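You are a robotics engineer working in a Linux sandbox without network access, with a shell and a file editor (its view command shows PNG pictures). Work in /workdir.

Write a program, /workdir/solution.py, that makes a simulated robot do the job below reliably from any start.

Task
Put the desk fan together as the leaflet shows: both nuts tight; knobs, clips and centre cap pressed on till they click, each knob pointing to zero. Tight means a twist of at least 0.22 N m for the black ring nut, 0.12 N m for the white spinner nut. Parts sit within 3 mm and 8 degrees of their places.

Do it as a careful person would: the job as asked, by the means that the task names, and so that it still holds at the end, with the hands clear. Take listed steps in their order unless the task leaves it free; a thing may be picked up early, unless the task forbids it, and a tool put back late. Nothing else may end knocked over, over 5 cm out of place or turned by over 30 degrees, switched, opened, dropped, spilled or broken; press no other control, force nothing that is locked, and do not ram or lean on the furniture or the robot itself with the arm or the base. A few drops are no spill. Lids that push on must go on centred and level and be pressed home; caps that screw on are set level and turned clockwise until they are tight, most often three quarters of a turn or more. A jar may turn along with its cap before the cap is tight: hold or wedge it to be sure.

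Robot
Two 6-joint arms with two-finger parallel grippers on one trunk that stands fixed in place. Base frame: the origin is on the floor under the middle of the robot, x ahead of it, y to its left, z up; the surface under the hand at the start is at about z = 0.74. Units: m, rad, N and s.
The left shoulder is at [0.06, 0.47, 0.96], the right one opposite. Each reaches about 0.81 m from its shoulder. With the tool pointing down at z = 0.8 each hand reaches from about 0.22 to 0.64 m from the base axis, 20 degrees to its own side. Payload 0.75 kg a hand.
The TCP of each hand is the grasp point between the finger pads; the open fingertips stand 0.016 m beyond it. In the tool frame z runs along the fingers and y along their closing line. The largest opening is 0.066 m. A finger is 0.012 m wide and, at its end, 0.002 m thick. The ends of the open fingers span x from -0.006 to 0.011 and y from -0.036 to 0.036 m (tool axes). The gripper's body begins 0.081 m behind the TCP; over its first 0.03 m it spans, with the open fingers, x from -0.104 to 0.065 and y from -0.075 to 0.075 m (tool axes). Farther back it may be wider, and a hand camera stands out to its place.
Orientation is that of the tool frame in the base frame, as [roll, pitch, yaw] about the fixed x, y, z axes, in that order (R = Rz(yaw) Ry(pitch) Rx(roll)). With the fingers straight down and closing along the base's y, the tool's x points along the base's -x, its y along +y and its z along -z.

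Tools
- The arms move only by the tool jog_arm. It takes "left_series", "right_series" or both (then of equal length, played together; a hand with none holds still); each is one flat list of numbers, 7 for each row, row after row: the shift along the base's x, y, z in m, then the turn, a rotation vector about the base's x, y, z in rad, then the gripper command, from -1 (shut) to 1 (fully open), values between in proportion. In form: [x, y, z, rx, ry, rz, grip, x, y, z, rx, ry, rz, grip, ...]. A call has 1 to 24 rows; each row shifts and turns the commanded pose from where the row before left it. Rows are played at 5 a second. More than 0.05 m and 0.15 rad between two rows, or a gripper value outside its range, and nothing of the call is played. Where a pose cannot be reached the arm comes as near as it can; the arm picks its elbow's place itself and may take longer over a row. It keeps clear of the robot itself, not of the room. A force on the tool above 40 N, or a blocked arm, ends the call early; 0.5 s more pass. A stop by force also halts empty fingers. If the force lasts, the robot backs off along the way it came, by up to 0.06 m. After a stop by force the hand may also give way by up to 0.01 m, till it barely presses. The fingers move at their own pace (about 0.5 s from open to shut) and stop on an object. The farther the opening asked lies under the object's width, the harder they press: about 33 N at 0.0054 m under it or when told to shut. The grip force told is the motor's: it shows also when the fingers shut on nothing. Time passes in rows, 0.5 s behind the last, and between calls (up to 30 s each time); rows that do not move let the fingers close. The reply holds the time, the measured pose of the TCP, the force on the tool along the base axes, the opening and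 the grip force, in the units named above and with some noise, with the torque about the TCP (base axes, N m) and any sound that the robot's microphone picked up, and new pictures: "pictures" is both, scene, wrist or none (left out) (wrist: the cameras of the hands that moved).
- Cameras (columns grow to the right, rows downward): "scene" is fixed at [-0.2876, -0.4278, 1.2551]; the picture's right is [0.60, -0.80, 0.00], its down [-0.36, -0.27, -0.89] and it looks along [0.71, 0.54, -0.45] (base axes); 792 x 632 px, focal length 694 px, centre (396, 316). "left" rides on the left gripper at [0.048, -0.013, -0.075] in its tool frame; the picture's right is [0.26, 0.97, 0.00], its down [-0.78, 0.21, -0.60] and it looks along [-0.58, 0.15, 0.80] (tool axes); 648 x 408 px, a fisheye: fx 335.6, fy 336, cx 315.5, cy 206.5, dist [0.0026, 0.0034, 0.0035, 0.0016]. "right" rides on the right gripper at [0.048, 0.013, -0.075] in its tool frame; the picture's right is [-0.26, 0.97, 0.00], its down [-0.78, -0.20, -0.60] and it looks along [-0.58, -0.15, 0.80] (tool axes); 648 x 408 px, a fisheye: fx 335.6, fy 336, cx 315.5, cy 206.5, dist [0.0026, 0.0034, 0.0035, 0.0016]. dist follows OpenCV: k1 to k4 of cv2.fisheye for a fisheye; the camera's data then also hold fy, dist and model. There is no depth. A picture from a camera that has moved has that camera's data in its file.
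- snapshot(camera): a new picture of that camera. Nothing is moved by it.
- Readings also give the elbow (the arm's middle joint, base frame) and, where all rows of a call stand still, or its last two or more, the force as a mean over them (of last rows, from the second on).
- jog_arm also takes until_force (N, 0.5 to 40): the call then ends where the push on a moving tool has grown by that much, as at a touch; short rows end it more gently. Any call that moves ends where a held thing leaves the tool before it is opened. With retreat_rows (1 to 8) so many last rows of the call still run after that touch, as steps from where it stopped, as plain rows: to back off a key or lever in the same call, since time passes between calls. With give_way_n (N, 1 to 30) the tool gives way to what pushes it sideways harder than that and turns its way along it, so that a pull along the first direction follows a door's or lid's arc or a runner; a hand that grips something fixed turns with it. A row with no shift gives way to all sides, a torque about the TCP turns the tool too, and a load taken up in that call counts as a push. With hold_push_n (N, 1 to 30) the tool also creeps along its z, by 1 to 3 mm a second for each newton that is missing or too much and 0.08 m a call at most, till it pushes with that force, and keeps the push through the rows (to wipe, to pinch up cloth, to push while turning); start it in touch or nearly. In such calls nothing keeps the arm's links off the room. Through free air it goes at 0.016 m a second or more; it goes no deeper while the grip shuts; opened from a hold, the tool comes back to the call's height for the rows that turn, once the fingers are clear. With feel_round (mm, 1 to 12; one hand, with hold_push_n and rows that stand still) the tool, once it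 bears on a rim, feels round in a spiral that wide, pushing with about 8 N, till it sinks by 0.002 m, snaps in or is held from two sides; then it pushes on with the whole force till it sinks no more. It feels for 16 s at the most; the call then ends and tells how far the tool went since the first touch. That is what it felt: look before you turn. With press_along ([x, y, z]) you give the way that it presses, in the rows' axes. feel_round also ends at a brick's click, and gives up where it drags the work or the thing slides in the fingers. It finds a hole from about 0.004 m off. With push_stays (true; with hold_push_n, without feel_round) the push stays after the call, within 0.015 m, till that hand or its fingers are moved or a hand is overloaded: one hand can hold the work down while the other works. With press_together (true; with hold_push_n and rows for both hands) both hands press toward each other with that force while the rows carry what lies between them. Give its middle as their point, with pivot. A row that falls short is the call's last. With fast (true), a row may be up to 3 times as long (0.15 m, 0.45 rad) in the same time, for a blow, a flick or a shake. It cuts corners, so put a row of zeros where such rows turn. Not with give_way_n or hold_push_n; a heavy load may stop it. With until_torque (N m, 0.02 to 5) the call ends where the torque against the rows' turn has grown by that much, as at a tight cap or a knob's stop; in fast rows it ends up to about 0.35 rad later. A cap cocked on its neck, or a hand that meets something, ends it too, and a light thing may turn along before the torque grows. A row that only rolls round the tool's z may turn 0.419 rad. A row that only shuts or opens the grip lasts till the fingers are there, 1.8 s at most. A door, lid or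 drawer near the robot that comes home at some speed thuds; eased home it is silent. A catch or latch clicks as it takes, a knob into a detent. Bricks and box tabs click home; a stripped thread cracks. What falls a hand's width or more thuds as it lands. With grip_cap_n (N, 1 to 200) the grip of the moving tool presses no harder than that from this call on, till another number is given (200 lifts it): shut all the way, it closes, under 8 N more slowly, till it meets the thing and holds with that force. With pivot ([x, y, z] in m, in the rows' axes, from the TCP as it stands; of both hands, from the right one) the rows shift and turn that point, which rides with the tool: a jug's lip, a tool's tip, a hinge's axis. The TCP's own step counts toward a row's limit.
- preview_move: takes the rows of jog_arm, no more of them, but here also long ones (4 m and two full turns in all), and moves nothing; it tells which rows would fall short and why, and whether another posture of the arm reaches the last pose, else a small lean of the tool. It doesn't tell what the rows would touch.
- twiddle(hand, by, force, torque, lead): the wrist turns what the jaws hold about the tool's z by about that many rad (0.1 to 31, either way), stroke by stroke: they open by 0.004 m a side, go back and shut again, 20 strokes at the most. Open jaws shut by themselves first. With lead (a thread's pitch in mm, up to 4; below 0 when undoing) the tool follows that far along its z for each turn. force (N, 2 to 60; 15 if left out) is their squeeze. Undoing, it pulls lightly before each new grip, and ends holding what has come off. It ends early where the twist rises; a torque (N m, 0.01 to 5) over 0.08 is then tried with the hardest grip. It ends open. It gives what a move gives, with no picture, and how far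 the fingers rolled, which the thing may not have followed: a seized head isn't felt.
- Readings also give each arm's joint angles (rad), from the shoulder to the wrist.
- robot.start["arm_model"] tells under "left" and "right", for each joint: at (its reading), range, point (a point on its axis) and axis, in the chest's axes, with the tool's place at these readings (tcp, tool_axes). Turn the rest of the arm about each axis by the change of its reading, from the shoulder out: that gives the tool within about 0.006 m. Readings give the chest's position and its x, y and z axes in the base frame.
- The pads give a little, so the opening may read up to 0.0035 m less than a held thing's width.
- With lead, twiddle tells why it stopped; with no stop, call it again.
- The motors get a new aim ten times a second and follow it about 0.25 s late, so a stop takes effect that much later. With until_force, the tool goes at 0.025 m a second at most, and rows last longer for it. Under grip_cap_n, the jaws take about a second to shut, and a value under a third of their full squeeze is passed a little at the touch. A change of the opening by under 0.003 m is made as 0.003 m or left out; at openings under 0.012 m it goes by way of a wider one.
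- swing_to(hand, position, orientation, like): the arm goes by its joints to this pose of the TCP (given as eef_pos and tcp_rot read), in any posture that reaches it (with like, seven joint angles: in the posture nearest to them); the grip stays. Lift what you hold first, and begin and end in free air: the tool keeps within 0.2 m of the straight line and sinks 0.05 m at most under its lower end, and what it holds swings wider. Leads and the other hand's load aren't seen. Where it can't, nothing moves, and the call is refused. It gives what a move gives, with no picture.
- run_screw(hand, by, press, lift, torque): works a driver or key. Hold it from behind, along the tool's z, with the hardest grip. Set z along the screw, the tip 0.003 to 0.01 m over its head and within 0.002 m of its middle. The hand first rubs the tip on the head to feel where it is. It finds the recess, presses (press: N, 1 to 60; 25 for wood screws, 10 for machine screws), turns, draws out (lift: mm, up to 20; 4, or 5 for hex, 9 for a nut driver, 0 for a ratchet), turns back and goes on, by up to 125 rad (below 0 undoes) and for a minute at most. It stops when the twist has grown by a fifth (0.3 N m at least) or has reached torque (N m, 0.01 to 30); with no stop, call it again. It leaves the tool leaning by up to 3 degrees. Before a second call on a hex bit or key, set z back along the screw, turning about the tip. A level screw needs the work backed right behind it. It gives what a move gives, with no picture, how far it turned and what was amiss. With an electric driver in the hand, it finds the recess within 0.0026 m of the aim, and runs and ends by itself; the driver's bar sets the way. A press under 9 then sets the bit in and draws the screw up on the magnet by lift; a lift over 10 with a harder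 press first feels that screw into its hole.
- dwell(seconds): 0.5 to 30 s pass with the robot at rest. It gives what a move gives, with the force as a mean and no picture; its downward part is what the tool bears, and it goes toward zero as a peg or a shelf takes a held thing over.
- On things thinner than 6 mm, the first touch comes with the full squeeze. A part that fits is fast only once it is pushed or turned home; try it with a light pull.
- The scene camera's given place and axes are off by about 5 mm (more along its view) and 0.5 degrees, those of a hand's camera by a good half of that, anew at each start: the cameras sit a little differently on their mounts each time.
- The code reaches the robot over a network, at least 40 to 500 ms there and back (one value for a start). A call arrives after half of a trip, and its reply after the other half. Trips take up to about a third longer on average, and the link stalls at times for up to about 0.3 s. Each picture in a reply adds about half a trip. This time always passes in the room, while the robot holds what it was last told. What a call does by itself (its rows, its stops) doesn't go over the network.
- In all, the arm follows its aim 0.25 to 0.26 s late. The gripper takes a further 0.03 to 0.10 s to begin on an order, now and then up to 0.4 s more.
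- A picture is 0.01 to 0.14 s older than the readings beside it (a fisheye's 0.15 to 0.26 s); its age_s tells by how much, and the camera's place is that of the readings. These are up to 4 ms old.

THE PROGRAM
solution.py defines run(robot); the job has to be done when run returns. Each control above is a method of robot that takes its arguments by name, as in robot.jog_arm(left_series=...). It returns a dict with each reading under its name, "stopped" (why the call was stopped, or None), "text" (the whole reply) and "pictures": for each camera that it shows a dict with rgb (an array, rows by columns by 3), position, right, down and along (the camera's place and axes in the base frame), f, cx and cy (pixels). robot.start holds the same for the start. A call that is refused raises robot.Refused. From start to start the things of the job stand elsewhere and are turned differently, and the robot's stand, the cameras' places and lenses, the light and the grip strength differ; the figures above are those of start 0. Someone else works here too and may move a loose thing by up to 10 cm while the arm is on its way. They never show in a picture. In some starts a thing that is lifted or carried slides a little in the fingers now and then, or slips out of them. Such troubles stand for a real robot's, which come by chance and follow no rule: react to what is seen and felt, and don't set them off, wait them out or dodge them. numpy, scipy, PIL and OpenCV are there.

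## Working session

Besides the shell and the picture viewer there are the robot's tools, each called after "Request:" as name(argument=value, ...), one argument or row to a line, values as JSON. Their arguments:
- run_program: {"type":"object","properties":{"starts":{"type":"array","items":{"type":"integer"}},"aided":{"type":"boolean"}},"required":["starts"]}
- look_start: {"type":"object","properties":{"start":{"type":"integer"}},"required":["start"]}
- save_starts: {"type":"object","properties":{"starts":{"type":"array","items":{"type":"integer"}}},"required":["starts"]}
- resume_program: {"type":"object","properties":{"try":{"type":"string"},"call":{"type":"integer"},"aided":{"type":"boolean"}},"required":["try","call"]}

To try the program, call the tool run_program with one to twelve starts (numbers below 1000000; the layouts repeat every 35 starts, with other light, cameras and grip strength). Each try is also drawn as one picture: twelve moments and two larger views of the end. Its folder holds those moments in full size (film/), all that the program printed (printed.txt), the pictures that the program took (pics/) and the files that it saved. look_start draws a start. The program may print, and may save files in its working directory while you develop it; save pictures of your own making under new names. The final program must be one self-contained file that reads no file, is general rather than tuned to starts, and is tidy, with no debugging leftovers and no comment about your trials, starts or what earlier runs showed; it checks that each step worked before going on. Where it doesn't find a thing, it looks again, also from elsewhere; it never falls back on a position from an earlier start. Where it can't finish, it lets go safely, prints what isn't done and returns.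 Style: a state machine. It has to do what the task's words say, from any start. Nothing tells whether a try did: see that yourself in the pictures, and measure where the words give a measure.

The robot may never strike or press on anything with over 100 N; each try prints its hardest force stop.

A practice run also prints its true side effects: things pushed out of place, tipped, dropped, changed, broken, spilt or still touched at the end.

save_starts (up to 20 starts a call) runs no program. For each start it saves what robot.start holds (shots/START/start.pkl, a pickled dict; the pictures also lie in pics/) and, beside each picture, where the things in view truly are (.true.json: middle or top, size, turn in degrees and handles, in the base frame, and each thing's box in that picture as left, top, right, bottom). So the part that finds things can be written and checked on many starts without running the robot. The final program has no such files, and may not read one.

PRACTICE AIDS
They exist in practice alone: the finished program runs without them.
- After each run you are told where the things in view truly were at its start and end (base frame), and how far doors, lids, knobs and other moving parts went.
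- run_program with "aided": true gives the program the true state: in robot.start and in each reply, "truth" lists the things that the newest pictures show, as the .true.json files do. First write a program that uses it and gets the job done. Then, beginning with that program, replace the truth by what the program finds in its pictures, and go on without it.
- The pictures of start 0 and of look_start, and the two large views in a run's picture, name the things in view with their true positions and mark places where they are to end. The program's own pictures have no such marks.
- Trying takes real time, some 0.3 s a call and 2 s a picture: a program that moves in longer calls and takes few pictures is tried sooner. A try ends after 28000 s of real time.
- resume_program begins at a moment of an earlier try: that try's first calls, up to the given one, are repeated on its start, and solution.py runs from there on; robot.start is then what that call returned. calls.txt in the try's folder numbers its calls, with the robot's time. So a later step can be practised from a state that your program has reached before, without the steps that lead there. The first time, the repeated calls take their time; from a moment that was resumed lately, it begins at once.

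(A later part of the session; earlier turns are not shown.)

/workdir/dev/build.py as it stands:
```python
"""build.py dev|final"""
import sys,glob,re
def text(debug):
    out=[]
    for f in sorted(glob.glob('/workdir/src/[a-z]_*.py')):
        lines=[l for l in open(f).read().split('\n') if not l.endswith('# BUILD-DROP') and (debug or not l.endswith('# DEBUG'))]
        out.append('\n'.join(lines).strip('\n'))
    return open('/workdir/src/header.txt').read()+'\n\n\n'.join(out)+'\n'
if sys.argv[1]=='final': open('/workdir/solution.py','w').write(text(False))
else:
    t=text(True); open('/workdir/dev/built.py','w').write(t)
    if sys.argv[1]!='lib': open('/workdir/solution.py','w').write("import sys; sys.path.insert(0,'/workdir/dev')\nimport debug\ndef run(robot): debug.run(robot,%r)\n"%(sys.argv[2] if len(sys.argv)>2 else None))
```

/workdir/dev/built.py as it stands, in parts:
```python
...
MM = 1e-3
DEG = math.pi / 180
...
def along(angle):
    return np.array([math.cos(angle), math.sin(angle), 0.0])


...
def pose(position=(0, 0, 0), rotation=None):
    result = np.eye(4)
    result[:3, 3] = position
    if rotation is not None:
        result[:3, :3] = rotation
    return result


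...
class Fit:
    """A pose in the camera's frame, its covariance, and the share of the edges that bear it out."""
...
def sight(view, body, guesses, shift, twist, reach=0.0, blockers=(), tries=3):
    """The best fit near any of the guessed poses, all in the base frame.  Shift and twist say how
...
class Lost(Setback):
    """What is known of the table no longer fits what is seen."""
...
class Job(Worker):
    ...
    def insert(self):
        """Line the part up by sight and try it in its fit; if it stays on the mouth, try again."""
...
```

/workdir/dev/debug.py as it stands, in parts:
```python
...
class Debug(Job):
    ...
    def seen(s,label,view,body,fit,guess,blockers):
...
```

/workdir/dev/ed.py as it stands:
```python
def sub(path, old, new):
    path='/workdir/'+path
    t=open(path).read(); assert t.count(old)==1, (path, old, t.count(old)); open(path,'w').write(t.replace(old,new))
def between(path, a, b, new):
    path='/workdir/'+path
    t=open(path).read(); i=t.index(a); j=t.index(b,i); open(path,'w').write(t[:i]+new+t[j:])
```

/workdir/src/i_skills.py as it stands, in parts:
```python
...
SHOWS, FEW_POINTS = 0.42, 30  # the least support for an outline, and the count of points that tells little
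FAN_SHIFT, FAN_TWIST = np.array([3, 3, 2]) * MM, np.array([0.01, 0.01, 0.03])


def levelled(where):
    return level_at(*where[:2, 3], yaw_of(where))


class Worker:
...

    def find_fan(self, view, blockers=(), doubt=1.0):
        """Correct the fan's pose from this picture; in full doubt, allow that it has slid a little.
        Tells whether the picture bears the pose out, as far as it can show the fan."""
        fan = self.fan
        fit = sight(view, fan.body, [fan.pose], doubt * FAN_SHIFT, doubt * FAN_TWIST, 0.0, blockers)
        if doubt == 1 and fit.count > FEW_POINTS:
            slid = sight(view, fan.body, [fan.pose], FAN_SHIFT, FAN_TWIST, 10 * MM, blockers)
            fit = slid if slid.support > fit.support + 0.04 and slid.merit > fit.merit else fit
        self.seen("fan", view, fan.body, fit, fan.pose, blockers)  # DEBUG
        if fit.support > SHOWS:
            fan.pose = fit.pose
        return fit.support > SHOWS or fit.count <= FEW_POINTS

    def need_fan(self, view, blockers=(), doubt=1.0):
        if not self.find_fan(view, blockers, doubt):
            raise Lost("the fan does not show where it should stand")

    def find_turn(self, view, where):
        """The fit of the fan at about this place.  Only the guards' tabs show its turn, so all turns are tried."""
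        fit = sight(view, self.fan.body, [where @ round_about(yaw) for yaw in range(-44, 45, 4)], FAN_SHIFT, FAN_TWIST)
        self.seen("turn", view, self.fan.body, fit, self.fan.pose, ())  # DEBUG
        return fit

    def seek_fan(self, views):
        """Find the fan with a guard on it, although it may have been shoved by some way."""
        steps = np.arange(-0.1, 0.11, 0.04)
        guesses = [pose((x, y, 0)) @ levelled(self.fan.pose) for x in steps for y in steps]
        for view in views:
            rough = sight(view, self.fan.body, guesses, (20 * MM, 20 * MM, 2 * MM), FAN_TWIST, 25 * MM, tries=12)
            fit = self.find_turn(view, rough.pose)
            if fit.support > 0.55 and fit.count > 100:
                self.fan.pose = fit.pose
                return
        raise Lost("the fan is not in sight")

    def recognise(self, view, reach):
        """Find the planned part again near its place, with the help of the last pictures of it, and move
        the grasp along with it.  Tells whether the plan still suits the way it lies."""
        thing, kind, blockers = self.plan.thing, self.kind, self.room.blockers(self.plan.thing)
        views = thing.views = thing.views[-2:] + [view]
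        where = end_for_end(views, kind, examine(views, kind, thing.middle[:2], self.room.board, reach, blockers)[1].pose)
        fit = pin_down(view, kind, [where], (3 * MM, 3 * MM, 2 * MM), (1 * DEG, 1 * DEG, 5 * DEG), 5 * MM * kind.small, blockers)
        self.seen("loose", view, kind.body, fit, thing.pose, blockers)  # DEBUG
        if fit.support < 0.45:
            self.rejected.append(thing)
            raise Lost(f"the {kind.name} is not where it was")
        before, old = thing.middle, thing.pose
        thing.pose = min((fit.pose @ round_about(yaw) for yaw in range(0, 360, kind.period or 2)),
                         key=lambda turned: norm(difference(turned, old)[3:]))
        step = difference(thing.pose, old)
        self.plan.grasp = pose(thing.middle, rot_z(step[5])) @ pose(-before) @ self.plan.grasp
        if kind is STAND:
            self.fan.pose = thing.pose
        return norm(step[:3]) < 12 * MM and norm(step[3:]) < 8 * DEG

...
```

```bash
cd /workdir; cat src/g_finding.py; cat dev/debug.py
```

```text
from f_arm import *  # BUILD-DROP

# ----------------------------------------------------------------------------------------------
# Finding things.  Pictures are laid flat onto a map of the table; a part's colour and size tell
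# where it may be, and its edges tell how it lies.
# ----------------------------------------------------------------------------------------------

TABLE_Z, BOARD_Z = 0.74, 0.748
BOARD_HALF = np.array([0.175, 0.39])
BOWL = Body([Solid(82, (25, 40))])  # the white guard, taken as opaque
CELL = 2 * MM
MAP = np.stack(np.meshgrid(np.arange(0.16, 0.76, CELL), np.arange(-0.68, 0.68, CELL), indexing="ij"), -1)


def overhead(view, z):
    """The picture's log colours on the map at this height; not a number where it shows nothing."""
    points = lifted(MAP.reshape(-1, 2), z)
    pixels = view.project(apply(inverse(view.pose), points))
    offsets = view.pose[:3, 3] - points
    seen = view.sees(pixels) & (offsets[:, 2] > (0.5 if view.fisheye else 0.2) * norm(offsets, axis=1))
    logs = np.log(view.colours(pixels.reshape(MAP.shape)) + 12)
    logs[~seen.reshape(MAP.shape[:2])] = np.nan
    return logs


def standing_out(logs, kind):
    """For each cell, in how many directions a small part's tint is stronger inside its outline than outside."""
    tint = cv2.GaussianBlur(logs @ kind.tint[0], (0, 0), 0.6)
    total, known = np.zeros((2, *tint.shape), np.float32)
    for angle in np.arange(16) * math.pi / 8:
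        inner, outer = (np.roll(tint, np.round(along(angle)[:2] * radius / CELL).astype(int), (0, 1))
                        for radius in (0.65 * kind.radius, 1.1 * kind.radius + 6 * MM))
        contrast = np.tanh((inner - outer) / np.float32(0.35))
        shown = np.isfinite(contrast)
        total += np.where(shown, contrast, 0)
        known += shown
    enough = known >= 11
    return enough * cv2.dilate(enough * total / np.maximum(known, 14), np.ones((3, 3), np.uint8)), enough


def tinted(logs, kind, inset):
    """For each cell, how far its colour departs from the board's toward a large part's tint."""
    known = np.isfinite(logs[..., 0])
    sample = logs[known & (inset > 20 * MM)]
    if len(sample) < 1500:
        return np.zeros((2, *known.shape))
    excess = (np.nan_to_num(logs - np.median(sample, 0)) @ kind.tint.T).min(-1)
    if kind is WHITE_GUARD:
        excess = cv2.morphologyEx(np.clip(excess, -0.3, 1), cv2.MORPH_TOPHAT, np.ones((4, 4), np.uint8)) * (excess > 0.2)
    return np.array([np.clip(excess - 0.1, 0, 1) * ((inset > 0) | (kind.tint is not BRIGHT)), known])


def likelihoods(views, kinds, board):
    """For each kind, a map of how well the pictures agree that such a part lies there."""
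    sums = {kind: np.zeros((2, *MAP.shape[:2]), np.float32) for kind in kinds}
    inset, near = board.inset(MAP), board.near(MAP)
    for view in views:
        low, high = overhead(view, BOARD_Z + 7 * MM), overhead(view, BOARD_Z + 22 * MM)
        for kind in sums:
            sums[kind] += standing_out(low, kind) if kind.small else tinted(high, kind, inset) * near
    return {kind: cv2.GaussianBlur(total / (seen + 0.4), (0, 0), 1.5 if kind.small else 0.4 * kind.radius / CELL)
            for kind, (total, seen) in sums.items()}


def peaks(scores, apart, count):
    """The best places of a map with their scores, at least so far apart."""
    scores = scores * (scores == cv2.dilate(scores, np.ones((5, 5), np.uint8)))
    for _ in range(count):
        best = np.unravel_index(np.argmax(scores), scores.shape)
        if scores[best] <= 0:
            return
        yield MAP[best], float(scores[best])
        scores = np.where(norm(MAP - MAP[best], axis=-1) < apart, 0, scores)


class Board:
    """The grey board that the parts lie on or next to, and its log colour in each hand's camera."""

    def __init__(self, views):
        slopes, samples = [], {}
        for view in views:
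            logs = overhead(view, BOARD_Z)
            slopes.append(np.clip(np.gradient(cv2.GaussianBlur(logs @ np.float32([-1, 0, 1]), (0, 0), 1)), -0.05, 0.05))
            samples.setdefault(view.arm, []).append(logs[::4, ::4].copy())
        slopes = (np.nansum(slopes, 0) / (np.isfinite(slopes).sum(0) + 1)).astype(np.float32)
        middle = (np.array(MAP.shape[:2]) - 1) / 2
        half = np.round(BOARD_HALF / CELL).astype(int)
        options = []
        for yaw in np.arange(-10, 10.1, 0.5) * DEG:
            spin = rot_z(yaw)[:2, :2]
            warp = np.c_[spin.T, middle[::-1] - spin.T @ middle[::-1]]
            score = 0
            for axis in (0, 1):
                slope = cv2.warpAffine(slopes[axis], warp, MAP.shape[1::-1], flags=cv2.INTER_LINEAR | cv2.WARP_INVERSE_MAP)
                line = cv2.blur(slope, (2 * half[1], 1) if axis == 0 else (1, 2 * half[0]), borderType=cv2.BORDER_CONSTANT)
                score = score + np.roll(line, half[axis], axis) - np.roll(line, -half[axis], axis)
            best = np.unravel_index(np.argmax(score), score.shape)
            options.append((score[best], yaw, MAP[0, 0] + (middle + spin @ (best - middle)) * CELL))
        _, yaw, centre = max(options, key=lambda option: option[0])
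        self.pose = pose([*centre, BOARD_Z], rot_z(yaw))
        inner = self.inset(MAP[::4, ::4]) > 20 * MM
        self.tones = {arm: np.nanmedian(np.array(logs)[:, inner], (0, 1)) for arm, logs in samples.items()}

    def local(self, points):
        return (np.asarray(points)[..., :2] - self.pose[:2, 3]) @ self.pose[:2, :2]

    def inset(self, points):
        """How far inside the board's edge these points lie."""
        return (BOARD_HALF - np.abs(self.local(points))).min(-1)

    def near(self, points):
        """Which points lie on the board or beside it, short of the leaflet behind."""
        return (self.inset(points) > -0.16) & (np.abs(self.local(points)[..., 0] + 0.015) < BOARD_HALF[0] + 0.055)

    def ground(self, points):
        return np.where(self.inset(points) > -3 * MM, BOARD_Z, TABLE_Z)

    def outward(self, point):
        """The heading of the nearest edge."""
        local = self.local(point)
        axis = np.argmin(BOARD_HALF - np.abs(local))
        return heading(self.pose[:2, axis] * np.sign(local[axis]))


def lying(kind, place, rotation, ground):
    """The pose of a part, turned so, whose middle is over the place and whose foot is at that height."""
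    where = pose([*place, 0] - rotation[:, 2] * kind.height / 2, rotation)
    return raised(where, ground - apply(where, kind.skin)[:, 2].min())


def ways_to_lie(kind, place, board):
    """Groups of poses in which such a part may rest at the place, each with how far it may tilt
    from them and how likely it is."""
    spins = [rot_z(yaw * DEG) for yaw in range(0, 1 if kind.small else kind.period, 15)]
    inset = board.inset(place)
    grounds = [z for z, near in ((BOARD_Z, inset > -10 * MM), (TABLE_Z, inset < 10 * MM - 0.8 * kind.radius)) if near]
    groups = [([lying(kind, place, spin, z) for spin in spins], 0.5 * DEG, 1.0) for z in grounds]
    if -kind.radius - 10 * MM < inset < 10 * MM:
        out = board.outward(place)
        least = math.asin(min((BOARD_Z - TABLE_Z) / (2 * kind.radius), 1))
        tips = [rot_z(out) @ rot_y(tilt) for tilt in least * np.array([1.1, 1.5, 1.9]) if tilt < 50 * DEG]
        groups.append(([lying(kind, place, tip @ spin, TABLE_Z) for tip in tips for spin in spins], 4 * DEG, 0.93))
    if kind.small:
        sides = [rot_z(yaw * DEG) @ rot_y(90 * DEG) for yaw in range(0, 180, 20)]
        groups.append(([lying(kind, place, side, board.ground(place)) for side in sides], 1 * DEG, 0.85))
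    return groups


def spun(where, kind, step):
    """The pose turned about its own axis through all that the kind's symmetry leaves open."""
    return [where @ round_about(yaw) for yaw in range(0, kind.period or 1, step)]


def pointed(view, where):
    """A knob's pose, turned so that its y runs along the light mark on its top."""
    turns = spun(where, SPEED_KNOB, 5)
    mark = np.linspace((0, 3, 16), (0, 9.5, 16), 6) * MM
    pixels = np.array([view.project(apply(inverse(view.pose) @ turned, mark)) for turned in turns])
    light = view.colours(pixels)[..., 1] * view.sees(pixels.reshape(-1, 2)).reshape(pixels.shape[:2])
    return turns[np.argmax(light.mean(1))]


def pin_down(view, kind, guesses, shift, twist, reach=0.0, blockers=()):
    """Like sight, and with a second search for the turn about the axis where small marks alone show it."""
    fit = sight(view, kind.body, guesses, shift, twist, reach, blockers)
    if kind in KNOBS:
        return sight(view, kind.body, [pointed(view, fit.pose)], shift, twist, 0.0, blockers)
    if kind.small or not reach:
        return fit
    again = sight(view, kind.body, spun(fit.pose, kind, kind.period // 18), shift, twist, 5 * MM, blockers)
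    return max(fit, again, key=lambda fit: fit.support)


def end_for_end(views, kind, where):
    """The pose, turned over if the end that shows best says so: the blind hole is in the underside."""
    ends = [(sense * unit(apply(inverse(where), view.pose[:3, 3]) - z * UP)[2], sense, z, view)
            for view in views for z, sense in ((kind.height - 0.8 * MM, 1), (0.0, -1))]
    facing, sense, z, view = max(ends, key=lambda end: end[0])
    if kind not in (*KNOBS, SPINNER_NUT, CLIP, CAP) or facing < 0.35:
        return where
    seen = sight(view, kind.body, [where], 4 * MM, 1 * DEG, 7 * MM)
    rings = [lifted(rounded_outline(*[share * kind.radius] * 3, 12)[0], z) for share in (0.12, 0.65)]
    centre, around = (view.colours(view.project(apply(seen.where, ring))).mean(1) + 5 for ring in rings)
    hollow = np.median(centre) < 0.76 * np.quantile(around, 0.3)
    return where @ pose(kind.height * UP, DOWN) if seen.support > 0.45 and hollow == (sense > 0) else where


def examine(views, kind, place, board, reach, blockers=()):
    """How well these pictures agree on such a part near the place, and the best fit of it."""
    options = []
    for guesses, tilt, odds in ways_to_lie(kind, place, board):
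        fits = [pin_down(view, kind, guesses, (reach, reach, 1 * MM), (tilt, tilt, 10 * DEG), reach, blockers) for view in views]
        best = max(fits, key=lambda fit: fit.support)
        apart = np.mean([min(norm(Thing(kind, fit.pose).middle - Thing(kind, best.pose).middle), 8 * MM) for fit in fits])
        options.append((np.mean([fit.support for fit in fits]) * odds - apart / (25 * MM), best))
    return max(options, key=lambda option: option[0])


def colour_fits(views, thing, board):
    """Whether a small part, taken against the board's grey, has the colour of its kind."""
    middle = UP * thing.kind.height / 2
    points = apply(thing.pose, middle + 0.7 * (thing.kind.skin - middle))
    logs = [np.log(view.colours(view.project(apply(inverse(view.pose), points))) + 12) - board.tones[view.arm] for view in views]
    red, green, blue = np.median(logs, (0, 1))
    return norm((np.array([green, red - green, blue - green]) - COLOURS[thing.kind]) / (0.4, 0.17, 0.3)) < 2


def best_views(views, kind, place, others=()):
    """The pictures that show most of such a part at the place, the nearest and fullest first.  The stand
    may hide it, and a white part cannot be told from the white guard before it."""
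    def share(view):
        seen = view.sees(view.project(apply(inverse(view.pose), points)))
        for other in others:
            if other.kind is STAND or other.kind is WHITE_GUARD and kind in (SPINNER_NUT, CAP):
                back = inverse(other.pose)
                seen &= ~(STAND.body if other.kind is STAND else BOWL).hides(apply(back, points), apply(back, view.pose[:3, 3]), 0)
        return seen.mean()

    points = kind.skin[::7] + [*place, BOARD_Z]
    shares = {view: share(view) for view in views}
    return sorted((view for view in views if shares[view] > (0.95 if kind.small else 0.5)),
                  key=lambda view: norm(view.pose[:3, 3] - points.mean(0)) / shares[view])


def find_things(views, kinds, board, known=()):
    """The parts of these kinds that the pictures show besides those that are known.  Larger ones
    are sought first, since a piece of one may look like a smaller one."""
    things, maps = [], likelihoods(views, kinds, board)
    find_things.options = []  # DEBUG
    for kind in sorted(maps, key=lambda kind: -kind.radius):
        others = [*known, *things]
        blockers = [(thing.kind.body, thing.pose) for thing in others if not thing.kind.small]
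        options = []
        for place, score in peaks(maps[kind] * board.near(MAP), min(2 * kind.radius, 50 * MM), 20):
            if score < 0.3 * kind.small or sum(support > 0.72 for support, _ in options) >= kinds.count(kind):
                break
            showing = best_views(views, kind, place, others)[:3]
            if showing and not any(thing.covers(place) for thing in others):
                agreed, fit = examine(showing, kind, place, board, 7 * MM if kind.small else 30 * MM, blockers)
                thing, support = Thing(kind, fit.pose), (fit.support + agreed) / 2
                options.append((support * (0.5 + 0.6 * score) * colour_fits(showing, thing, board) if kind.small else support, thing))
                find_things.options.append((thing, options[-1][0], score))  # DEBUG
        options.sort(key=lambda option: -option[0])
        things += [thing for support, thing in options[:kinds.count(kind)] if support > 0.5]
    return things


def level_at(x, y, yaw):
    return pose([x, y, BOARD_Z], rot_z(yaw))


def find_landmarks(views, board):
    """The stand and the guards on the board, from cameras that may be some degrees off."""
    marks = []
    find_landmarks.log = []  # DEBUG
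    for kind, scores in likelihoods(views, (STAND, *GUARDS), board).items():
        for place, _ in peaks(scores, 70 * MM, 5):
            fits = [pin_down(view, kind, spun(level_at(*place, 0), kind, 15), 20 * MM, (3 * DEG, 3 * DEG, 10 * DEG), 55 * MM)
                    for view in best_views(views, kind, place)[:3]]
            best = max(fits, key=lambda fit: fit.support, default=Fit(None))
            find_landmarks.log.append((kind.name[:5], [round(f.support, 2) for f in fits]))  # DEBUG
            if best.support > 0.56:
                marks.append(Thing(kind, level_at(*best.pose[:2, 3], yaw_of(best.pose))))
                break
    return marks


class Gauge:
    """Finds each arm's joint offsets from how large parts that stand on the board show in its pictures."""

    def __init__(self, arms):
        self.arms, self.sightings = arms, []
        self.places = np.zeros((0, 3))

    def misses(self, x, sightings):
        errors, places = dict(zip(self.arms, x[:18].reshape(2, 9))), x[18:].reshape(-1, 3)
        rows = [(errors[arm] - USUAL_ERRORS) / np.repeat([0.04, 2 * MM, 4 * MM], [6, 2, 1]) for arm in self.arms]
        rows.append((places - self.places).ravel())
        for arm, joints, number, where, weight in sightings:
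            camera = arm.tool_at(joints, errors[arm]) @ arm.mount
            miss = weight @ difference(inverse(camera) @ level_at(*places[number]), where)
            rows.append(miss / (1 + miss @ miss / 40) ** 0.25)
        return np.concatenate(rows)

    def add(self, marks, views, doubt):
        """Take these pictures of the marks into account.  The marks may lie off by the doubt."""
        first = len(self.places)
        self.places = np.r_[self.places, [[*mark.pose[:2, 3], yaw_of(mark.pose)] for mark in marks]]
        for reach in (doubt, 8 * MM):
            twist, sightings = reach / 0.5, list(self.sightings)
            for number, mark in enumerate(marks, first):
                for view in best_views(views, mark.kind, mark.pose[:2, 3]):
                    guesses = [mark.pose @ pose(rotation=rot_z(yaw)) for yaw in (0, -twist, twist)]
                    fit = sight(view, mark.kind.body, guesses, reach / 2, twist, reach)
                    if fit.support > 0.55 and fit.count > 150:
                        weight = np.linalg.cholesky(np.linalg.inv(fit.covariance + spread_of(0.3 * MM, 0.002))).T
                        sightings.append((view.arm, view.joints, number, fit.where, weight))
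            x = np.r_[self.arms[0].errors, self.arms[1].errors, self.places.ravel()]
            x = least_squares(self.misses, x, x_scale=0.01, args=(sightings,), max_nfev=15).x
            self.arms[0].errors, self.arms[1].errors = x[:18].reshape(2, 9)
            self.places = x[18:].reshape(-1, 3)
            for mark, place in zip(marks, self.places[first:]):
                mark.pose = level_at(*place)
            for view in views:
                view.arm.locate(view)
        self.sightings = sightings

    @property
    def sure(self):
        return all(sum(sighting[0] is arm for sighting in self.sightings) >= 3 for arm in self.arms)
"""dev wrapper: records, logs against the truth, saves snapshots"""
import sys,os,pickle,time,json,io,glob
sys.path.insert(0,'/workdir/dev')
os.environ.setdefault('OPENBLAS_NUM_THREADS','1')
import built
from built import *
np.set_printoptions(precision=1,suppress=True,linewidth=250)
U=np.array([1e3]*3+[57.3]*3)
NM={'stand':('desk fan stand',(0,-22,72)),'white guard':('small white guard',(0,0,24.5)),'teal guard':('small teal guard',(0,0,22)),'propeller':('small orange propeller',(5.5,1.5,10)),
 'spacer':('hub spacer',(0,0,4.2)),'speed knob':('black speed knob',(0,0,8)),'timer knob':('red timer knob',(0,0,8)),'ring nut':('black ring nut',(0,0,5)),'spinner nut':('white spinner nut',(0,0,7.3)),'clip':('rim clip',(0,0,6.3)),'centre cap':('centre cap',(0,0,7))}
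KINDS={k.name:k for k in ORDER+(STAND,)}
def extra(r):
    skip=('time_s','left_','right_','chest','stops so','left joints','right joints')
    return ' | '.join(l for l in r['text'].split('\n') if not l.startswith(skip) and 'picture' not in l)[:200]
class Rec:
    def __init__(s,robot,n=0):
        s.robot=robot; s.start=robot.start; s.Refused=robot.Refused; s.n=n; s.f=open('rec.pkl','wb'); s.T={}; s.keep('start',{},robot.start)
    def keep(s,name,kw,r):
        for k,(n,c) in NM.items():
            t=[t for t in r.get('truth',[]) if t['name']==n]
            if t: s.T[k]=t
        d=dict(r); d['pictures']={c:{k:v for k,v in p.items() if k!='rgb'} for c,p in (r.get('pictures') or {}).items()}
        pickle.dump((s.n,name,kw,d),s.f); s.f.flush()
    def __getattr__(s,name):
        def call(**kw):
            r=getattr(s.robot,name)(**kw); s.n+=1; s.keep(name,kw,r)
            e=extra(r)
            if 'heard' in e or r.get('stopped'): print(f'[{s.n}] !!',e[:130])
            return r
        return call
class Saver(pickle.Pickler):
    def persistent_id(s,o):
        if isinstance(o,Kind): return o.name
        if isinstance(o,(Rec,Replay)): return 'robot'
        if isinstance(o,dict) and 'left_eef_pos' in o: return 'latest'
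def restore(path,robot,latest):
    u=pickle.Unpickler(open(path,'rb')); u.persistent_load=lambda i: robot if i=='robot' else latest if i=='latest' else KINDS[i]
    return u.load()
def true_pose(t,k):
    R=rot_z(t['yaw']*DEG); return pose(np.array(t['centre'])-R@np.array(NM[k][1])*MM,R)
class Debug(Job):
    OV='ov'
    def truth(s):
        T=s.link.robot.T
        if not s.plan or s.kind.name not in T or 'stand' not in T: return ''
        k=s.kind.name; ref=s.arm.tool[:3,3]; t=min(T[k],key=lambda t:norm(np.array(t['centre'])-ref))
        if s.plan.mounts and (s.offered or norm(np.array(t['centre'])-s.plan.goal[:3,3])<.09 and s.held is not None):
            S=true_pose(T['stand'][0],'stand')
            if s.fan.has(WHITE_GUARD) and s.kind in (TEAL_GUARD,CLIP) and 'white guard' in T:
                S[:3,:3]=rot_z(yaw_of(S)+wrap(T['white guard'][0]['yaw']*DEG-yaw_of(S),math.pi/2))
            d=difference(true_pose(t,k),S@s.plan.seat)*U
            return f"TRUE-seat {d[:3]} yaw {wrap(d[5],s.kind.period) if s.kind.period else 0:.0f} tilt {t['tilt']}"
        return f"TRUE {np.array(t['centre'])*1e3} yaw {t['yaw']} tilt {t['tilt']}"
    def note(s,label,*values,look=False):
        a=s.arm; r=s.link.latest
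        if look and s.link.robot.T and AIDED_LOOKS: s.link.call('snapshot',camera=a.name)
        print(f"[{s.link.robot.n}]  ",label,*values,f"F={a.reading('contact_force')} gap={a.gap*1e3:.1f}",s.truth() if look else '',flush=True)
    def seen(s,label,view,body,fit,guess,blockers):
        n=s.link.robot.n; p=fit.pose
        rel=f"at {p[:3,3]*1e3} yaw {yaw_of(p)/DEG:.0f} tilt {tilt_of(p)/DEG:.0f}" if label=='loose' else ''
        if label=='fan' and s.held is not None and s.plan.mounts: rel=f"part-seat {difference(s.arm.tool@s.held,p@s.plan.seat)*U}"
        print(f"[{n}]   {label} sup {fit.support:.2f}/{fit.count} d {difference(p,guess)*U}",rel,s.truth() if label!='held' and rel or label=='on fan' else '',flush=True)
        if getattr(view,'canvas',None) is None: view.canvas=cv2.resize((view.smooth[:,:,::-1]>>8).astype(np.uint8),None,fx=2,fy=2,interpolation=cv2.INTER_CUBIC)
        back=inverse(view.pose); o=Outline(view,body,fit.where,[(b,back@w) for b,w in blockers])
        for x,y in o.pixels: cv2.circle(view.canvas,(int(round((2*x+.5)*8)),int(round((2*y+.5)*8))),8,(0,255,0) if label in('fan','turn') else (0,0,255),-1,cv2.LINE_AA,3)
        os.makedirs(s.OV,exist_ok=True); cv2.imwrite(f'{s.OV}/{n:04d}.jpg',view.canvas,[cv2.IMWRITE_JPEG_QUALITY,80])
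    def enter(s,state):
        n=s.link.robot.n
        if state.__name__ not in('screw','regrip','seat','let_go','carry'): print(f"[{n}] == {state.__name__} t={s.link.latest['time_s']:.0f} cpu={time.process_time():.0f}",flush=True)
        if isinstance(s.link.robot,Rec):
            os.makedirs('snap',exist_ok=True); Saver(open(f'snap/{n:04d}_{state.__name__}.pkl','wb')).dump((s,state.__name__,s.link.robot.T))
    def surveyed(s):
        print('   stand',s.fan.pose[:2,3]*1e3,round(yaw_of(s.fan.pose)/DEG),'things',*[f"{t.kind.name[:3]}{tuple(int(x) for x in t.middle[:2]*1e3)}{'/%d'%(tilt_of(t.pose)/DEG) if not t.upright else ''}".replace(' ','') for t in s.room.things],len(s.room.things)+len(s.fan.parts),flush=True)
    def planned(s):
        p=s.plan; T=p.grasp
        print(f"   PLAN {s.kind.name} {p.arm.name} at {p.thing.middle[:2]*1e3} lean {math.asin(np.clip(T[2,0],-1,1))/-DEG:.0f} cost {p.cost:.1f}",'MOUNT '+str(p.seat[:2,3]*1e3) if p.mounts else f'SHOVE {p.goal[-1][:2,3]*1e3} {yaw_of(p.goal[-1])/DEG:.0f}' if s.kind is STAND else f'FERRY {p.goal[:2,3]*1e3}',flush=True)
AIDED_LOOKS=False
class Tee:
    def __init__(s): s.f=open('log.txt','w'); s.o=sys.stdout
    def write(s,t):
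        s.f.write(t); s.f.flush()
        if t.startswith(('Setback','Not done','The fan is')): s.o.write(t[:110]+'\n')
    def flush(s): s.o.flush()
def run(robot,snap=None):
    sys.stdout=Tee()
    if snap:
        rec=Rec(robot,int(os.path.basename(snap)[:4])); job,state,rec.T=restore(snap,rec,robot.start); job.run(getattr(job,state))
    else:
        job=Debug(Rec(robot)); job.run(job.begin)
Job.unsure=None; Job.lost=False; Job.snug=0; Job.shunned=[]; Thing.views=[]; Room.shunned=[]
def resumed(robot,snap):
    rec=Rec(robot,int(os.path.basename(snap)[:4])); job,state,rec.T=restore(snap,rec,robot.start); return job
class Replay:
    class Refused(Exception): pass
    class End(BaseException): pass
    def __init__(s,run,n,until):
        s.run=run; s.R={}; s.n=n; s.until=until; s.T={}
        with open(run+'/rec.pkl','rb') as f:
            while True:
                try: e=pickle.load(f); s.R[e[0]]=e
                except Exception: break
        s.first=min(s.R)
        calls=[k for k in sorted(s.R) if k>s.first and s.R[k][3]['pictures']]
        names=sorted({int(f.split('_')[0]) for f in os.listdir(run+'/pics') if f.endswith('.png')})
        s.pic=dict(zip(calls,names[len(names)-len(calls):])); s.pic[s.first]=0
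    def reply(s,n):
        d=dict(s.R[n][3])
        for c,p in d['pictures'].items():
            f=f'{s.run}/pics/{s.pic[n]:03d}_{c}.png'
            if os.path.exists(f): p['rgb']=cv2.imread(f)[:,:,::-1]
        for k,(nm,c) in NM.items():
            t=[t for t in d.get('truth',[]) if t['name']==nm]
            if t: s.T[k]=t
        return d
    def latest(s): return next(s.R[n][3] for n in range(s.n,-1,-1) if n in s.R and 'left_eef_pos' in s.R[n][3])
    def __getattr__(s,name):
        def call(**kw):
            s.n+=1
            if s.n>s.until or s.n not in s.R: raise Replay.End('end')
            if s.R[s.n][1]!=name or s.R[s.n][2].get('pictures')!=kw.get('pictures'): raise Replay.End(f'diverged at {s.n}: {name} vs {s.R[s.n][1]}')
            return s.reply(s.n)
        return call
def snapshot(run,n):
    f=[f for f in sorted(glob.glob(run+'/snap/*.pkl'),key=lambda f:(os.path.basename(f)[:4],os.path.getmtime(f))) if int(os.path.basename(f)[:4])<=n][-1]
    r=Replay(run,int(os.path.basename(f)[:4]),10**9); job,state,r.T=restore(f,r,r.latest()); job.OV='/workdir/view/ov'
    return job,state,r
if __name__=='__main__':
    import debug
    job,state,r=debug.snapshot(sys.argv[1],int(sys.argv[2])); r.until=int(sys.argv[3])
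    try: job.run(getattr(job,state))
    except debug.Replay.End as e: print(e)
```

```bash
cd /workdir; cat dev/ed.py; cat dev/t_shake.py; cat dev/sumup.py; grep -n "" runs/046_start111/log.txt | sed -n '/\[42[0-9]\]/,/\[45[0-9]\]/p' | cut -c1-220 | head -50
```

```text
def sub(path, old, new):
    path='/workdir/'+path
    t=open(path).read(); assert t.count(old)==1, (path, old, t.count(old)); open(path,'w').write(t.replace(old,new))
def between(path, a, b, new):
    path='/workdir/'+path
    t=open(path).read(); i=t.index(a); j=t.index(b,i); open(path,'w').write(t[:i]+new+t[j:])
import sys; sys.path.insert(0,'/workdir/dev')
import debug
from debug import *
np.set_printoptions(precision=1,suppress=True,linewidth=250)
for run in sorted(glob.glob('/workdir/runs/%s_*'%sys.argv[1])):
    R=Replay(run,0,10**9).R; seqs=[]; cur=[]; prev=None
    for n in sorted(R):
        _,name,kw,d=R[n]
        if 'left_eef_pos' not in d: continue
        h='left' if 'left_series' in kw else 'right'; rows=np.reshape(kw.get(h+'_series',np.zeros(7)),(-1,7))
        shake=len(rows)==6 and (np.sum(rows[:4,3:6]*rows[1:5,3:6],1)<0)[1:].all() and norm(rows[2,3:6])>.01
        if shake: cur.append((n,(np.array(d[h+'_eef_pos'])-prev[h+'_eef_pos'])*1e3,h))
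        elif cur: seqs.append(cur); cur=[]
        prev=d
    L=np.array([len(s) for s in seqs]); dz=np.array([e[1][2] for s in seqs for e in s]); tot=[sum(e[1][2] for e in s) for s in seqs]
    print(run[-3:],'lens',np.bincount(L)[1:],'dz/shake mean %.2f sd %.2f'%(dz.mean(),dz.std()),'worst',[(seqs[i][0][0],seqs[i][0][2][0],len(seqs[i]),round(tot[i],1)) for i in np.argsort(-np.abs(tot))[:5]])
import sys,glob,re,os
for d in sorted(glob.glob('/workdir/runs/%s_*'%sys.argv[1]),key=lambda d:int(d.split('start')[1])):
    if not os.path.exists(d+'/log.txt'): continue
    L=open(d+'/log.txt').read().split('\n'); out=[]; n=0; probes=0; t=''
    for l in L:
        m=re.match(r'\[(\d+)\]',l)
        if m: n=int(m.group(1))
        if '== ' in l: t=l.split('t=')[1]
        if ' probed ' in l: probes+=1
        if 'PLAN' in l:
            if probes>1: out[-1]+=f'x{probes}'
            probes=0; w=l.split(); k=w[1][:3]
            out.append(k.upper() if 'MOUNT' in l else k)
        if '== tap' in l: out.append('tap')
        if l.startswith('Setback'): out.append(f"<{n}:{l.split(chr(39))[1]}:{l.split(': ',1)[1][:44]}>")
        if l.startswith(('Not done','The fan')): out.append(l[:30])
    print(os.path.basename(d)[4:],f'(L{int(d.split("start")[1])%35})',' '.join(out),f'n={n} t={t}')
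266:[427]   shut [ 0.   0.5 21.1] F=[ 1.9  1.9 -0.3] gap=22.6 
267:[428]   held sup 0.80/39 d [ 0.3 -0.7  0.7  0.4 -0.1  0. ]  
268:[428] == offer t=1034 cpu=113
269:[430]   held sup 0.73/39 d [-0.1 -0.  -0.1  0.1  0.  -0. ]  
270:[430]   fan sup 0.50/155 d [-2.4 -0.   1.8  0.6 -0.7 -2.2] part-seat [ 3.7  2.2 19.4 -0.4  0.9  2.3] TRUE-seat [ 6.3  0.2 22.2] yaw 0 tilt 1
271:[430] == insert t=1043 cpu=113
272:[432]   held sup 0.76/39 d [ 0.  -0.  -0.1 -0.1  0.  -0. ]  
273:[432]   fan sup 0.53/156 d [-0.   0.9  0.1  0.5 -0.1 -0. ] part-seat [ 0.9 -0.5 16.7 -0.7 -0.2  0.2] TRUE-seat [ 2.3 -3.8 20.2] yaw 0 tilt 1
274:[438]   aimed [ 0.2 -0.4 11.5  0.   7.3 -3.6] F=[ 1.2  2.3 -0.2] gap=22.6 TRUE-seat [ 2.3 -3.8 24.2] yaw 0 tilt 2
275:[439]   probed 0.4 F=[1.5 2.2 6.9] gap=22.6 TRUE-seat [ 2.3 -2.8  9.2] yaw 0 tilt 2
276:[440]   held sup 0.82/39 d [ 0.1 -0.1  0.1 -0.3 -0.  -0. ]  
277:[440]   fan sup 0.58/148 d [ 0.5  0.3 -0.3  0.6 -0.3 -0.3] part-seat [ 0.8  0.7  6.9 -1.   0.8  0. ] TRUE-seat [ 2.3 -2.8  9.2] yaw 0 tilt 2
278:[440]   seated -0.2 F=[1.5 2.2 6.9] gap=22.6 TRUE-seat [ 2.3 -2.8  9.2] yaw 0 tilt 2
279:[440] == catch_thread t=1058 cpu=114
280:[443]   first stroke F=[1.3 5.1 7.9] gap=22.9 TRUE-seat [-3.7  1.2  9.2] yaw 0 tilt 1
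281:[446]   fan sup 0.56/146 d [-0.   1.   0.1  0.4  0.   0.6]  
282:[446]   on fan sup 0.18/68 d [-0.1 -0.4  7.1 -0.   0.  -0. ]  TRUE-seat [-24.7  22.2 -36.8] yaw 0 tilt 91
283:[446] == inspect t=1071 cpu=114
284:[447]   fan sup 0.88/154 d [-4.3 -0.5 -3.1 -1.8  1.   0. ]  
285:[447]   on fan sup 0.24/45 d [ 0.9  0.1 -1.5 -0.1  0.7  0. ]  TRUE-seat [-24.7  22.2 -36.8] yaw 0 tilt 91
286:Setback in step 'inspect': the spinner nut is not in its place
287:[447] == recover t=1073 cpu=114
288:[450] == survey t=1077 cpu=114
```

```bash
cd /workdir; cp -r src /tmp/src_046; cat > /tmp/e1.py <<'EOF'
import sys; sys.path.insert(0,'/workdir/dev')
from ed import *
sub('src/i_skills.py','''FAN_SHIFT, FAN_TWIST = np.array([3, 3, 2]) * MM, np.array([0.01, 0.01, 0.03])
''','''FAN_SHIFT, FAN_TWIST = np.array([3, 3, 2]) * MM, np.array([0.01, 0.01, 0.03])
RIM_STEPS = [pose(5 * MM * along(angle * DEG)) for angle in range(0, 360, 60)]
''')
between('src/i_skills.py','    def find_fan(','    def need_fan(','''    def better_fit(self, view, fit, blockers=()):
        """A weak fit of the fan may have taken one edge of a rim for the other, so try round about it."""
        if fit.support > 0.75 or fit.count <= FEW_POINTS:
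            return fit
        others = [sight(view, self.fan.body, [step @ fit.pose for step in steps], FAN_SHIFT, FAN_TWIST, reach, blockers)
                  for steps, reach in (([np.eye(4)], 10 * MM), (RIM_STEPS, 0.0))]
        return max([fit] + [other for other in others if other.support > fit.support + 0.04], key=lambda fit: fit.merit)

    def find_fan(self, view, blockers=(), doubt=1.0):
        """Correct the fan's pose from this picture; in full doubt, allow that it has slid a little.
        Tells whether the picture bears the pose out, as far as it can show the fan."""
        fan = self.fan
        fit = sight(view, fan.body, [fan.pose], doubt * FAN_SHIFT, doubt * FAN_TWIST, 0.0, blockers)
        if doubt == 1:
            fit = self.better_fit(view, fit, blockers)
        self.seen("fan", view, fan.body, fit, fan.pose, blockers)  # DEBUG
        if fit.support > SHOWS:
            fan.pose = fit.pose
        return fit.support > SHOWS or fit.count <= FEW_POINTS

''')
between('src/i_skills.py','    def seek_fan(','    def recognise(','''    def seek_fan(self, views):
        """Find the fan with a guard on it, although it may have been shoved by some way."""
        steps = np.arange(-0.1, 0.11, 0.04)
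        guesses, best = [pose((x, y, 0)) @ levelled(self.fan.pose) for x in steps for y in steps], Fit(None)
        for view in views:
            rough = sight(view, self.fan.body, guesses, (20 * MM, 20 * MM, 2 * MM), FAN_TWIST, 25 * MM, tries=12)
            fit = self.find_turn(view, levelled(self.better_fit(view, rough).pose))
            if fit.count > 100 and fit.support > best.support:
                best = fit
            if best.support > 0.65:
                break
        if best.support < 0.45:
            raise Lost("the fan is not in sight")
        self.fan.pose = best.pose

''')
EOF
python /tmp/e1.py; python dev/build.py lib; python dev/debug.py runs/046_start111 428 441 | cut -c1-200; echo; grep -n "seek\|turn\|Setback\|== survey" runs/046_start115/log.txt | cut -c1-150 | head -40
```

```text
[428] == offer t=1034 cpu=0
[430]   held sup 0.73/39 d [-0.1 -0.  -0.1  0.1  0.  -0. ]  
[430]   fan sup 0.76/168 d [-5.9  1.4 -1.6  0.3 -0.3  0.4] part-seat [ 6.1 -0.  22.8 -0.1  0.4 -0.3] TRUE-seat [ 6.3  0.2 22.2] yaw 0 tilt 1
[430] == insert t=1043 cpu=1
diverged at 432: jog_arm vs snapshot

2:[1] == survey t=2 cpu=1
63:[145] == survey t=388 cpu=43
212:Setback in step 'screw': stopped in row 2 (left hand): the force on the tool passed its limit at 40 N (the readings are from after the stop); the 
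214:[412] == survey t=1068 cpu=100
215:[435]   turn sup 0.38/521 d [ 7.8 -1.2 -7.2 -0.4  1.7  2.3]  
216:[435]   turn sup 0.47/535 d [-1.4 -1.   0.5 -0.5 -1.1  0.6]  
217:[435]   turn sup 0.42/481 d [ 5.6 -9.7 -1.7  1.6 -0.1 -1.4]  
218:[435]   turn sup 0.39/495 d [ -6.1 -12.8 -11.1   0.9  -2.    0.7]  
219:[435]   turn sup 0.35/491 d [ -6.1   7.4 -11.5  -0.9  -1.5   0.6]  
220:[435]   turn sup 0.43/465 d [-2.5  2.8 -2.6 -2.4 -1.6 -3.5]  
221:[435]   turn sup 0.27/377 d [-84.6 -25.   -0.7   0.2  -0.6  -0.3]  
222:[435]   turn sup 0.54/520 d [-1.5 -3.  -0.9  0.1 -0.3  0.6]  
223:Setback in step 'survey': the fan is not in sight
225:[437] == survey t=1171 cpu=117
226:[460]   turn sup 0.36/523 d [ 8.7 -2.2 -8.  -0.6  1.6 -2.6]  
227:[460]   turn sup 0.47/530 d [-0.2 -1.7 -0.2 -0.4 -1.4  0.4]  
228:[460]   turn sup 0.48/495 d [  1.  -10.9  -2.2   1.5  -0.1  -2.5]  
229:[460]   turn sup 0.30/461 d [-63.4  11.5   3.6   0.1  -0.7   2.2]  
230:[460]   turn sup 0.29/447 d [-27.5 -57.2  -0.7  -0.2  -0.3   6.9]  
231:[460]   turn sup 0.45/483 d [ 3.8  7.3 -4.5 -1.2 -0.8 -0.8]  
232:[460]   turn sup 0.34/510 d [ 10.2   6.1 -10.   -1.8   1.   -0.2]  
233:[460]   turn sup 0.48/522 d [-0.2 -1.8 -0.7  0.6 -1.4  1.5]  
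234:Setback in step 'survey': the fan is not in sight
236:[462] == survey t=1274 cpu=134
237:[485]   turn sup 0.37/522 d [ 6.7 -2.1 -6.5 -0.8  2.1 -3.3]  
238:[485]   turn sup 0.44/530 d [-5.2  4.   2.7  0.3 -1.   0.3]  
239:[485]   turn sup 0.46/487 d [  1.6 -13.3  -3.4   1.1   0.8  -4.1]  
240:[485]   turn sup 0.37/493 d [ -4.6 -10.5  -8.7   0.8  -2.    0.9]  
241:[485]   turn sup 0.33/390 d [ 17.9 -44.1   2.9   0.8   0.3  39.6]  
242:[485]   turn sup 0.45/490 d [ 3.   6.2 -3.6 -1.3 -0.7 -1. ]  
243:[485]   turn sup 0.27/123 d [ -97.7 -101.2   -0.4    0.1   -0.6   -1.3]  
244:[485]   turn sup 0.37/523 d [-6.2 -1.6  3.3  1.8 -0.4  3.9]  
245:Setback in step 'survey': the fan is not in sight
247:[487] == survey t=1376 cpu=150
248:[510]   turn sup 0.36/522 d [10.3 -0.9 -9.6 -0.   1.2  2.8]  
249:[510]   turn sup 0.48/531 d [ 0.7 -2.9 -0.3 -0.3 -1.6  0.3]  
250:[510]   turn sup 0.45/490 d [  2.8 -14.7  -4.1   0.8   0.5  -0.6]  
251:[510]   turn sup 0.37/495 d [ -6.  -12.2 -11.3   0.8  -1.9   0.9]  
252:[510]   turn sup 0.31/473 d [-24.7  46.7  -3.2   0.7  -1.1   1.5]  
253:[510]   turn sup 0.46/485 d [ 3.2  7.8 -4.1 -1.  -0.7 -0.9]  
```

```bash
cd /workdir; time python dev/debug.py runs/046_start115 412 436 | cut -c1-200;  python dev/debug.py runs/046_start115 437 461 | cut -c1-200; python dev/debug.py runs/046_start115 462 486 | cut -c1-200; sed -n 195,214p runs/046_start115/log.txt | cut -c1-200
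```

```text
[412] == survey t=1068 cpu=0
[435]   turn sup 0.68/520 d [ 0.5 -2.5  0.1  0.1 -0.5  0.7]  
   stand [351.7  -4.5] -92 things tea(538,-293) pro(319,199) cen(325,-155) spi(420,-203) spa(436,271) cli(348,-259) cli(421,210) cli(316,-290) cli(419,-116) 12
[435] == revisit t=1152 cpu=30
[436] == inspect t=1170 cpu=30
end
[437] == survey t=1171 cpu=0
[460]   turn sup 0.67/522 d [ 0.1 -2.4  0.2  0.2 -0.4  0.6]  
diverged at 461: jog_arm vs jog_arm
[462] == survey t=1274 cpu=0
[485]   turn sup 0.66/522 d [ 0.7 -2.5 -0.1  0.1 -0.5  0.6]  
diverged at 486: jog_arm vs jog_arm
[355]   closed 4.9 F=[-1.   1.8 -0.6] gap=37.8 
[359]   stroke 3 96.5 2.49 F=[ 4.7 -8.8 14.7] gap=37.8 
[362]   fan sup 0.76/232 d [ 0.2 -0.6  0.2 -0.1 -0.   0.3]  
[362]   on fan sup 0.72/110 d [ 0.2  0.3  2.3  0.   0.  -0. ]  TRUE-seat [ 0.  -0.8  2.5] yaw 0 tilt 0
[367]   closed 3.0 F=[ 0.6 -3.3  1.5] gap=38.6 
[371]   stroke 4 95.8 2.49 F=[ 3.7 -6.8 13. ] gap=38.4 
[374]   fan sup 0.73/232 d [-0.3  0.4 -0.2  0.1 -0.  -0.5]  
[374]   on fan sup 0.75/103 d [ 0.1  0.4  1.6  0.   0.  -0. ]  TRUE-seat [0.  0.2 1.5] yaw 0 tilt 0
[380]   closed 4.8 F=[-1.5  3.4  0.2] gap=38.7 
[384]   stroke 5 95.1 2.49 F=[ 2.8 -3.9 12.7] gap=38.7 
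[387]   fan sup 0.71/226 d [ 0.   0.5  0.2 -0.   0.1  0.1]  
[387]   on fan sup 0.73/106 d [ 0.2  0.3  0.8  0.  -0.  -0. ]  TRUE-seat [0.  0.2 0.5] yaw 0 tilt 0
[392]   closed 5.8 F=[ 2.7 -4.6 -0.4] gap=38.2 
[396]   stroke 6 94.3 2.49 F=[ 2.2 -3.3 13.6] gap=37.8 
[399]   fan sup 0.71/236 d [ 0.1  0.2 -0.3 -0.  -0.   0. ]  
[399]   on fan sup 0.66/127 d [ 0.5 -0.3  0.6  0.1  0.  -0. ]  TRUE-seat [0.  0.2 0.5] yaw 0 tilt 0
[409] !! stopped in row 2 (left hand): the force on the tool passed its limit at 40 N (the readings are from after the stop); the commanded
Setback in step 'screw': stopped in row 2 (left hand): the force on the tool passed its limit at 40 N (the readings are from after the stop); the commanded pose is now the measured one
[409] == recover t=1064 cpu=100
[412] == survey t=1068 cpu=100
real	0m30.071s
user	0m29.871s
sys	0m0.164s
```

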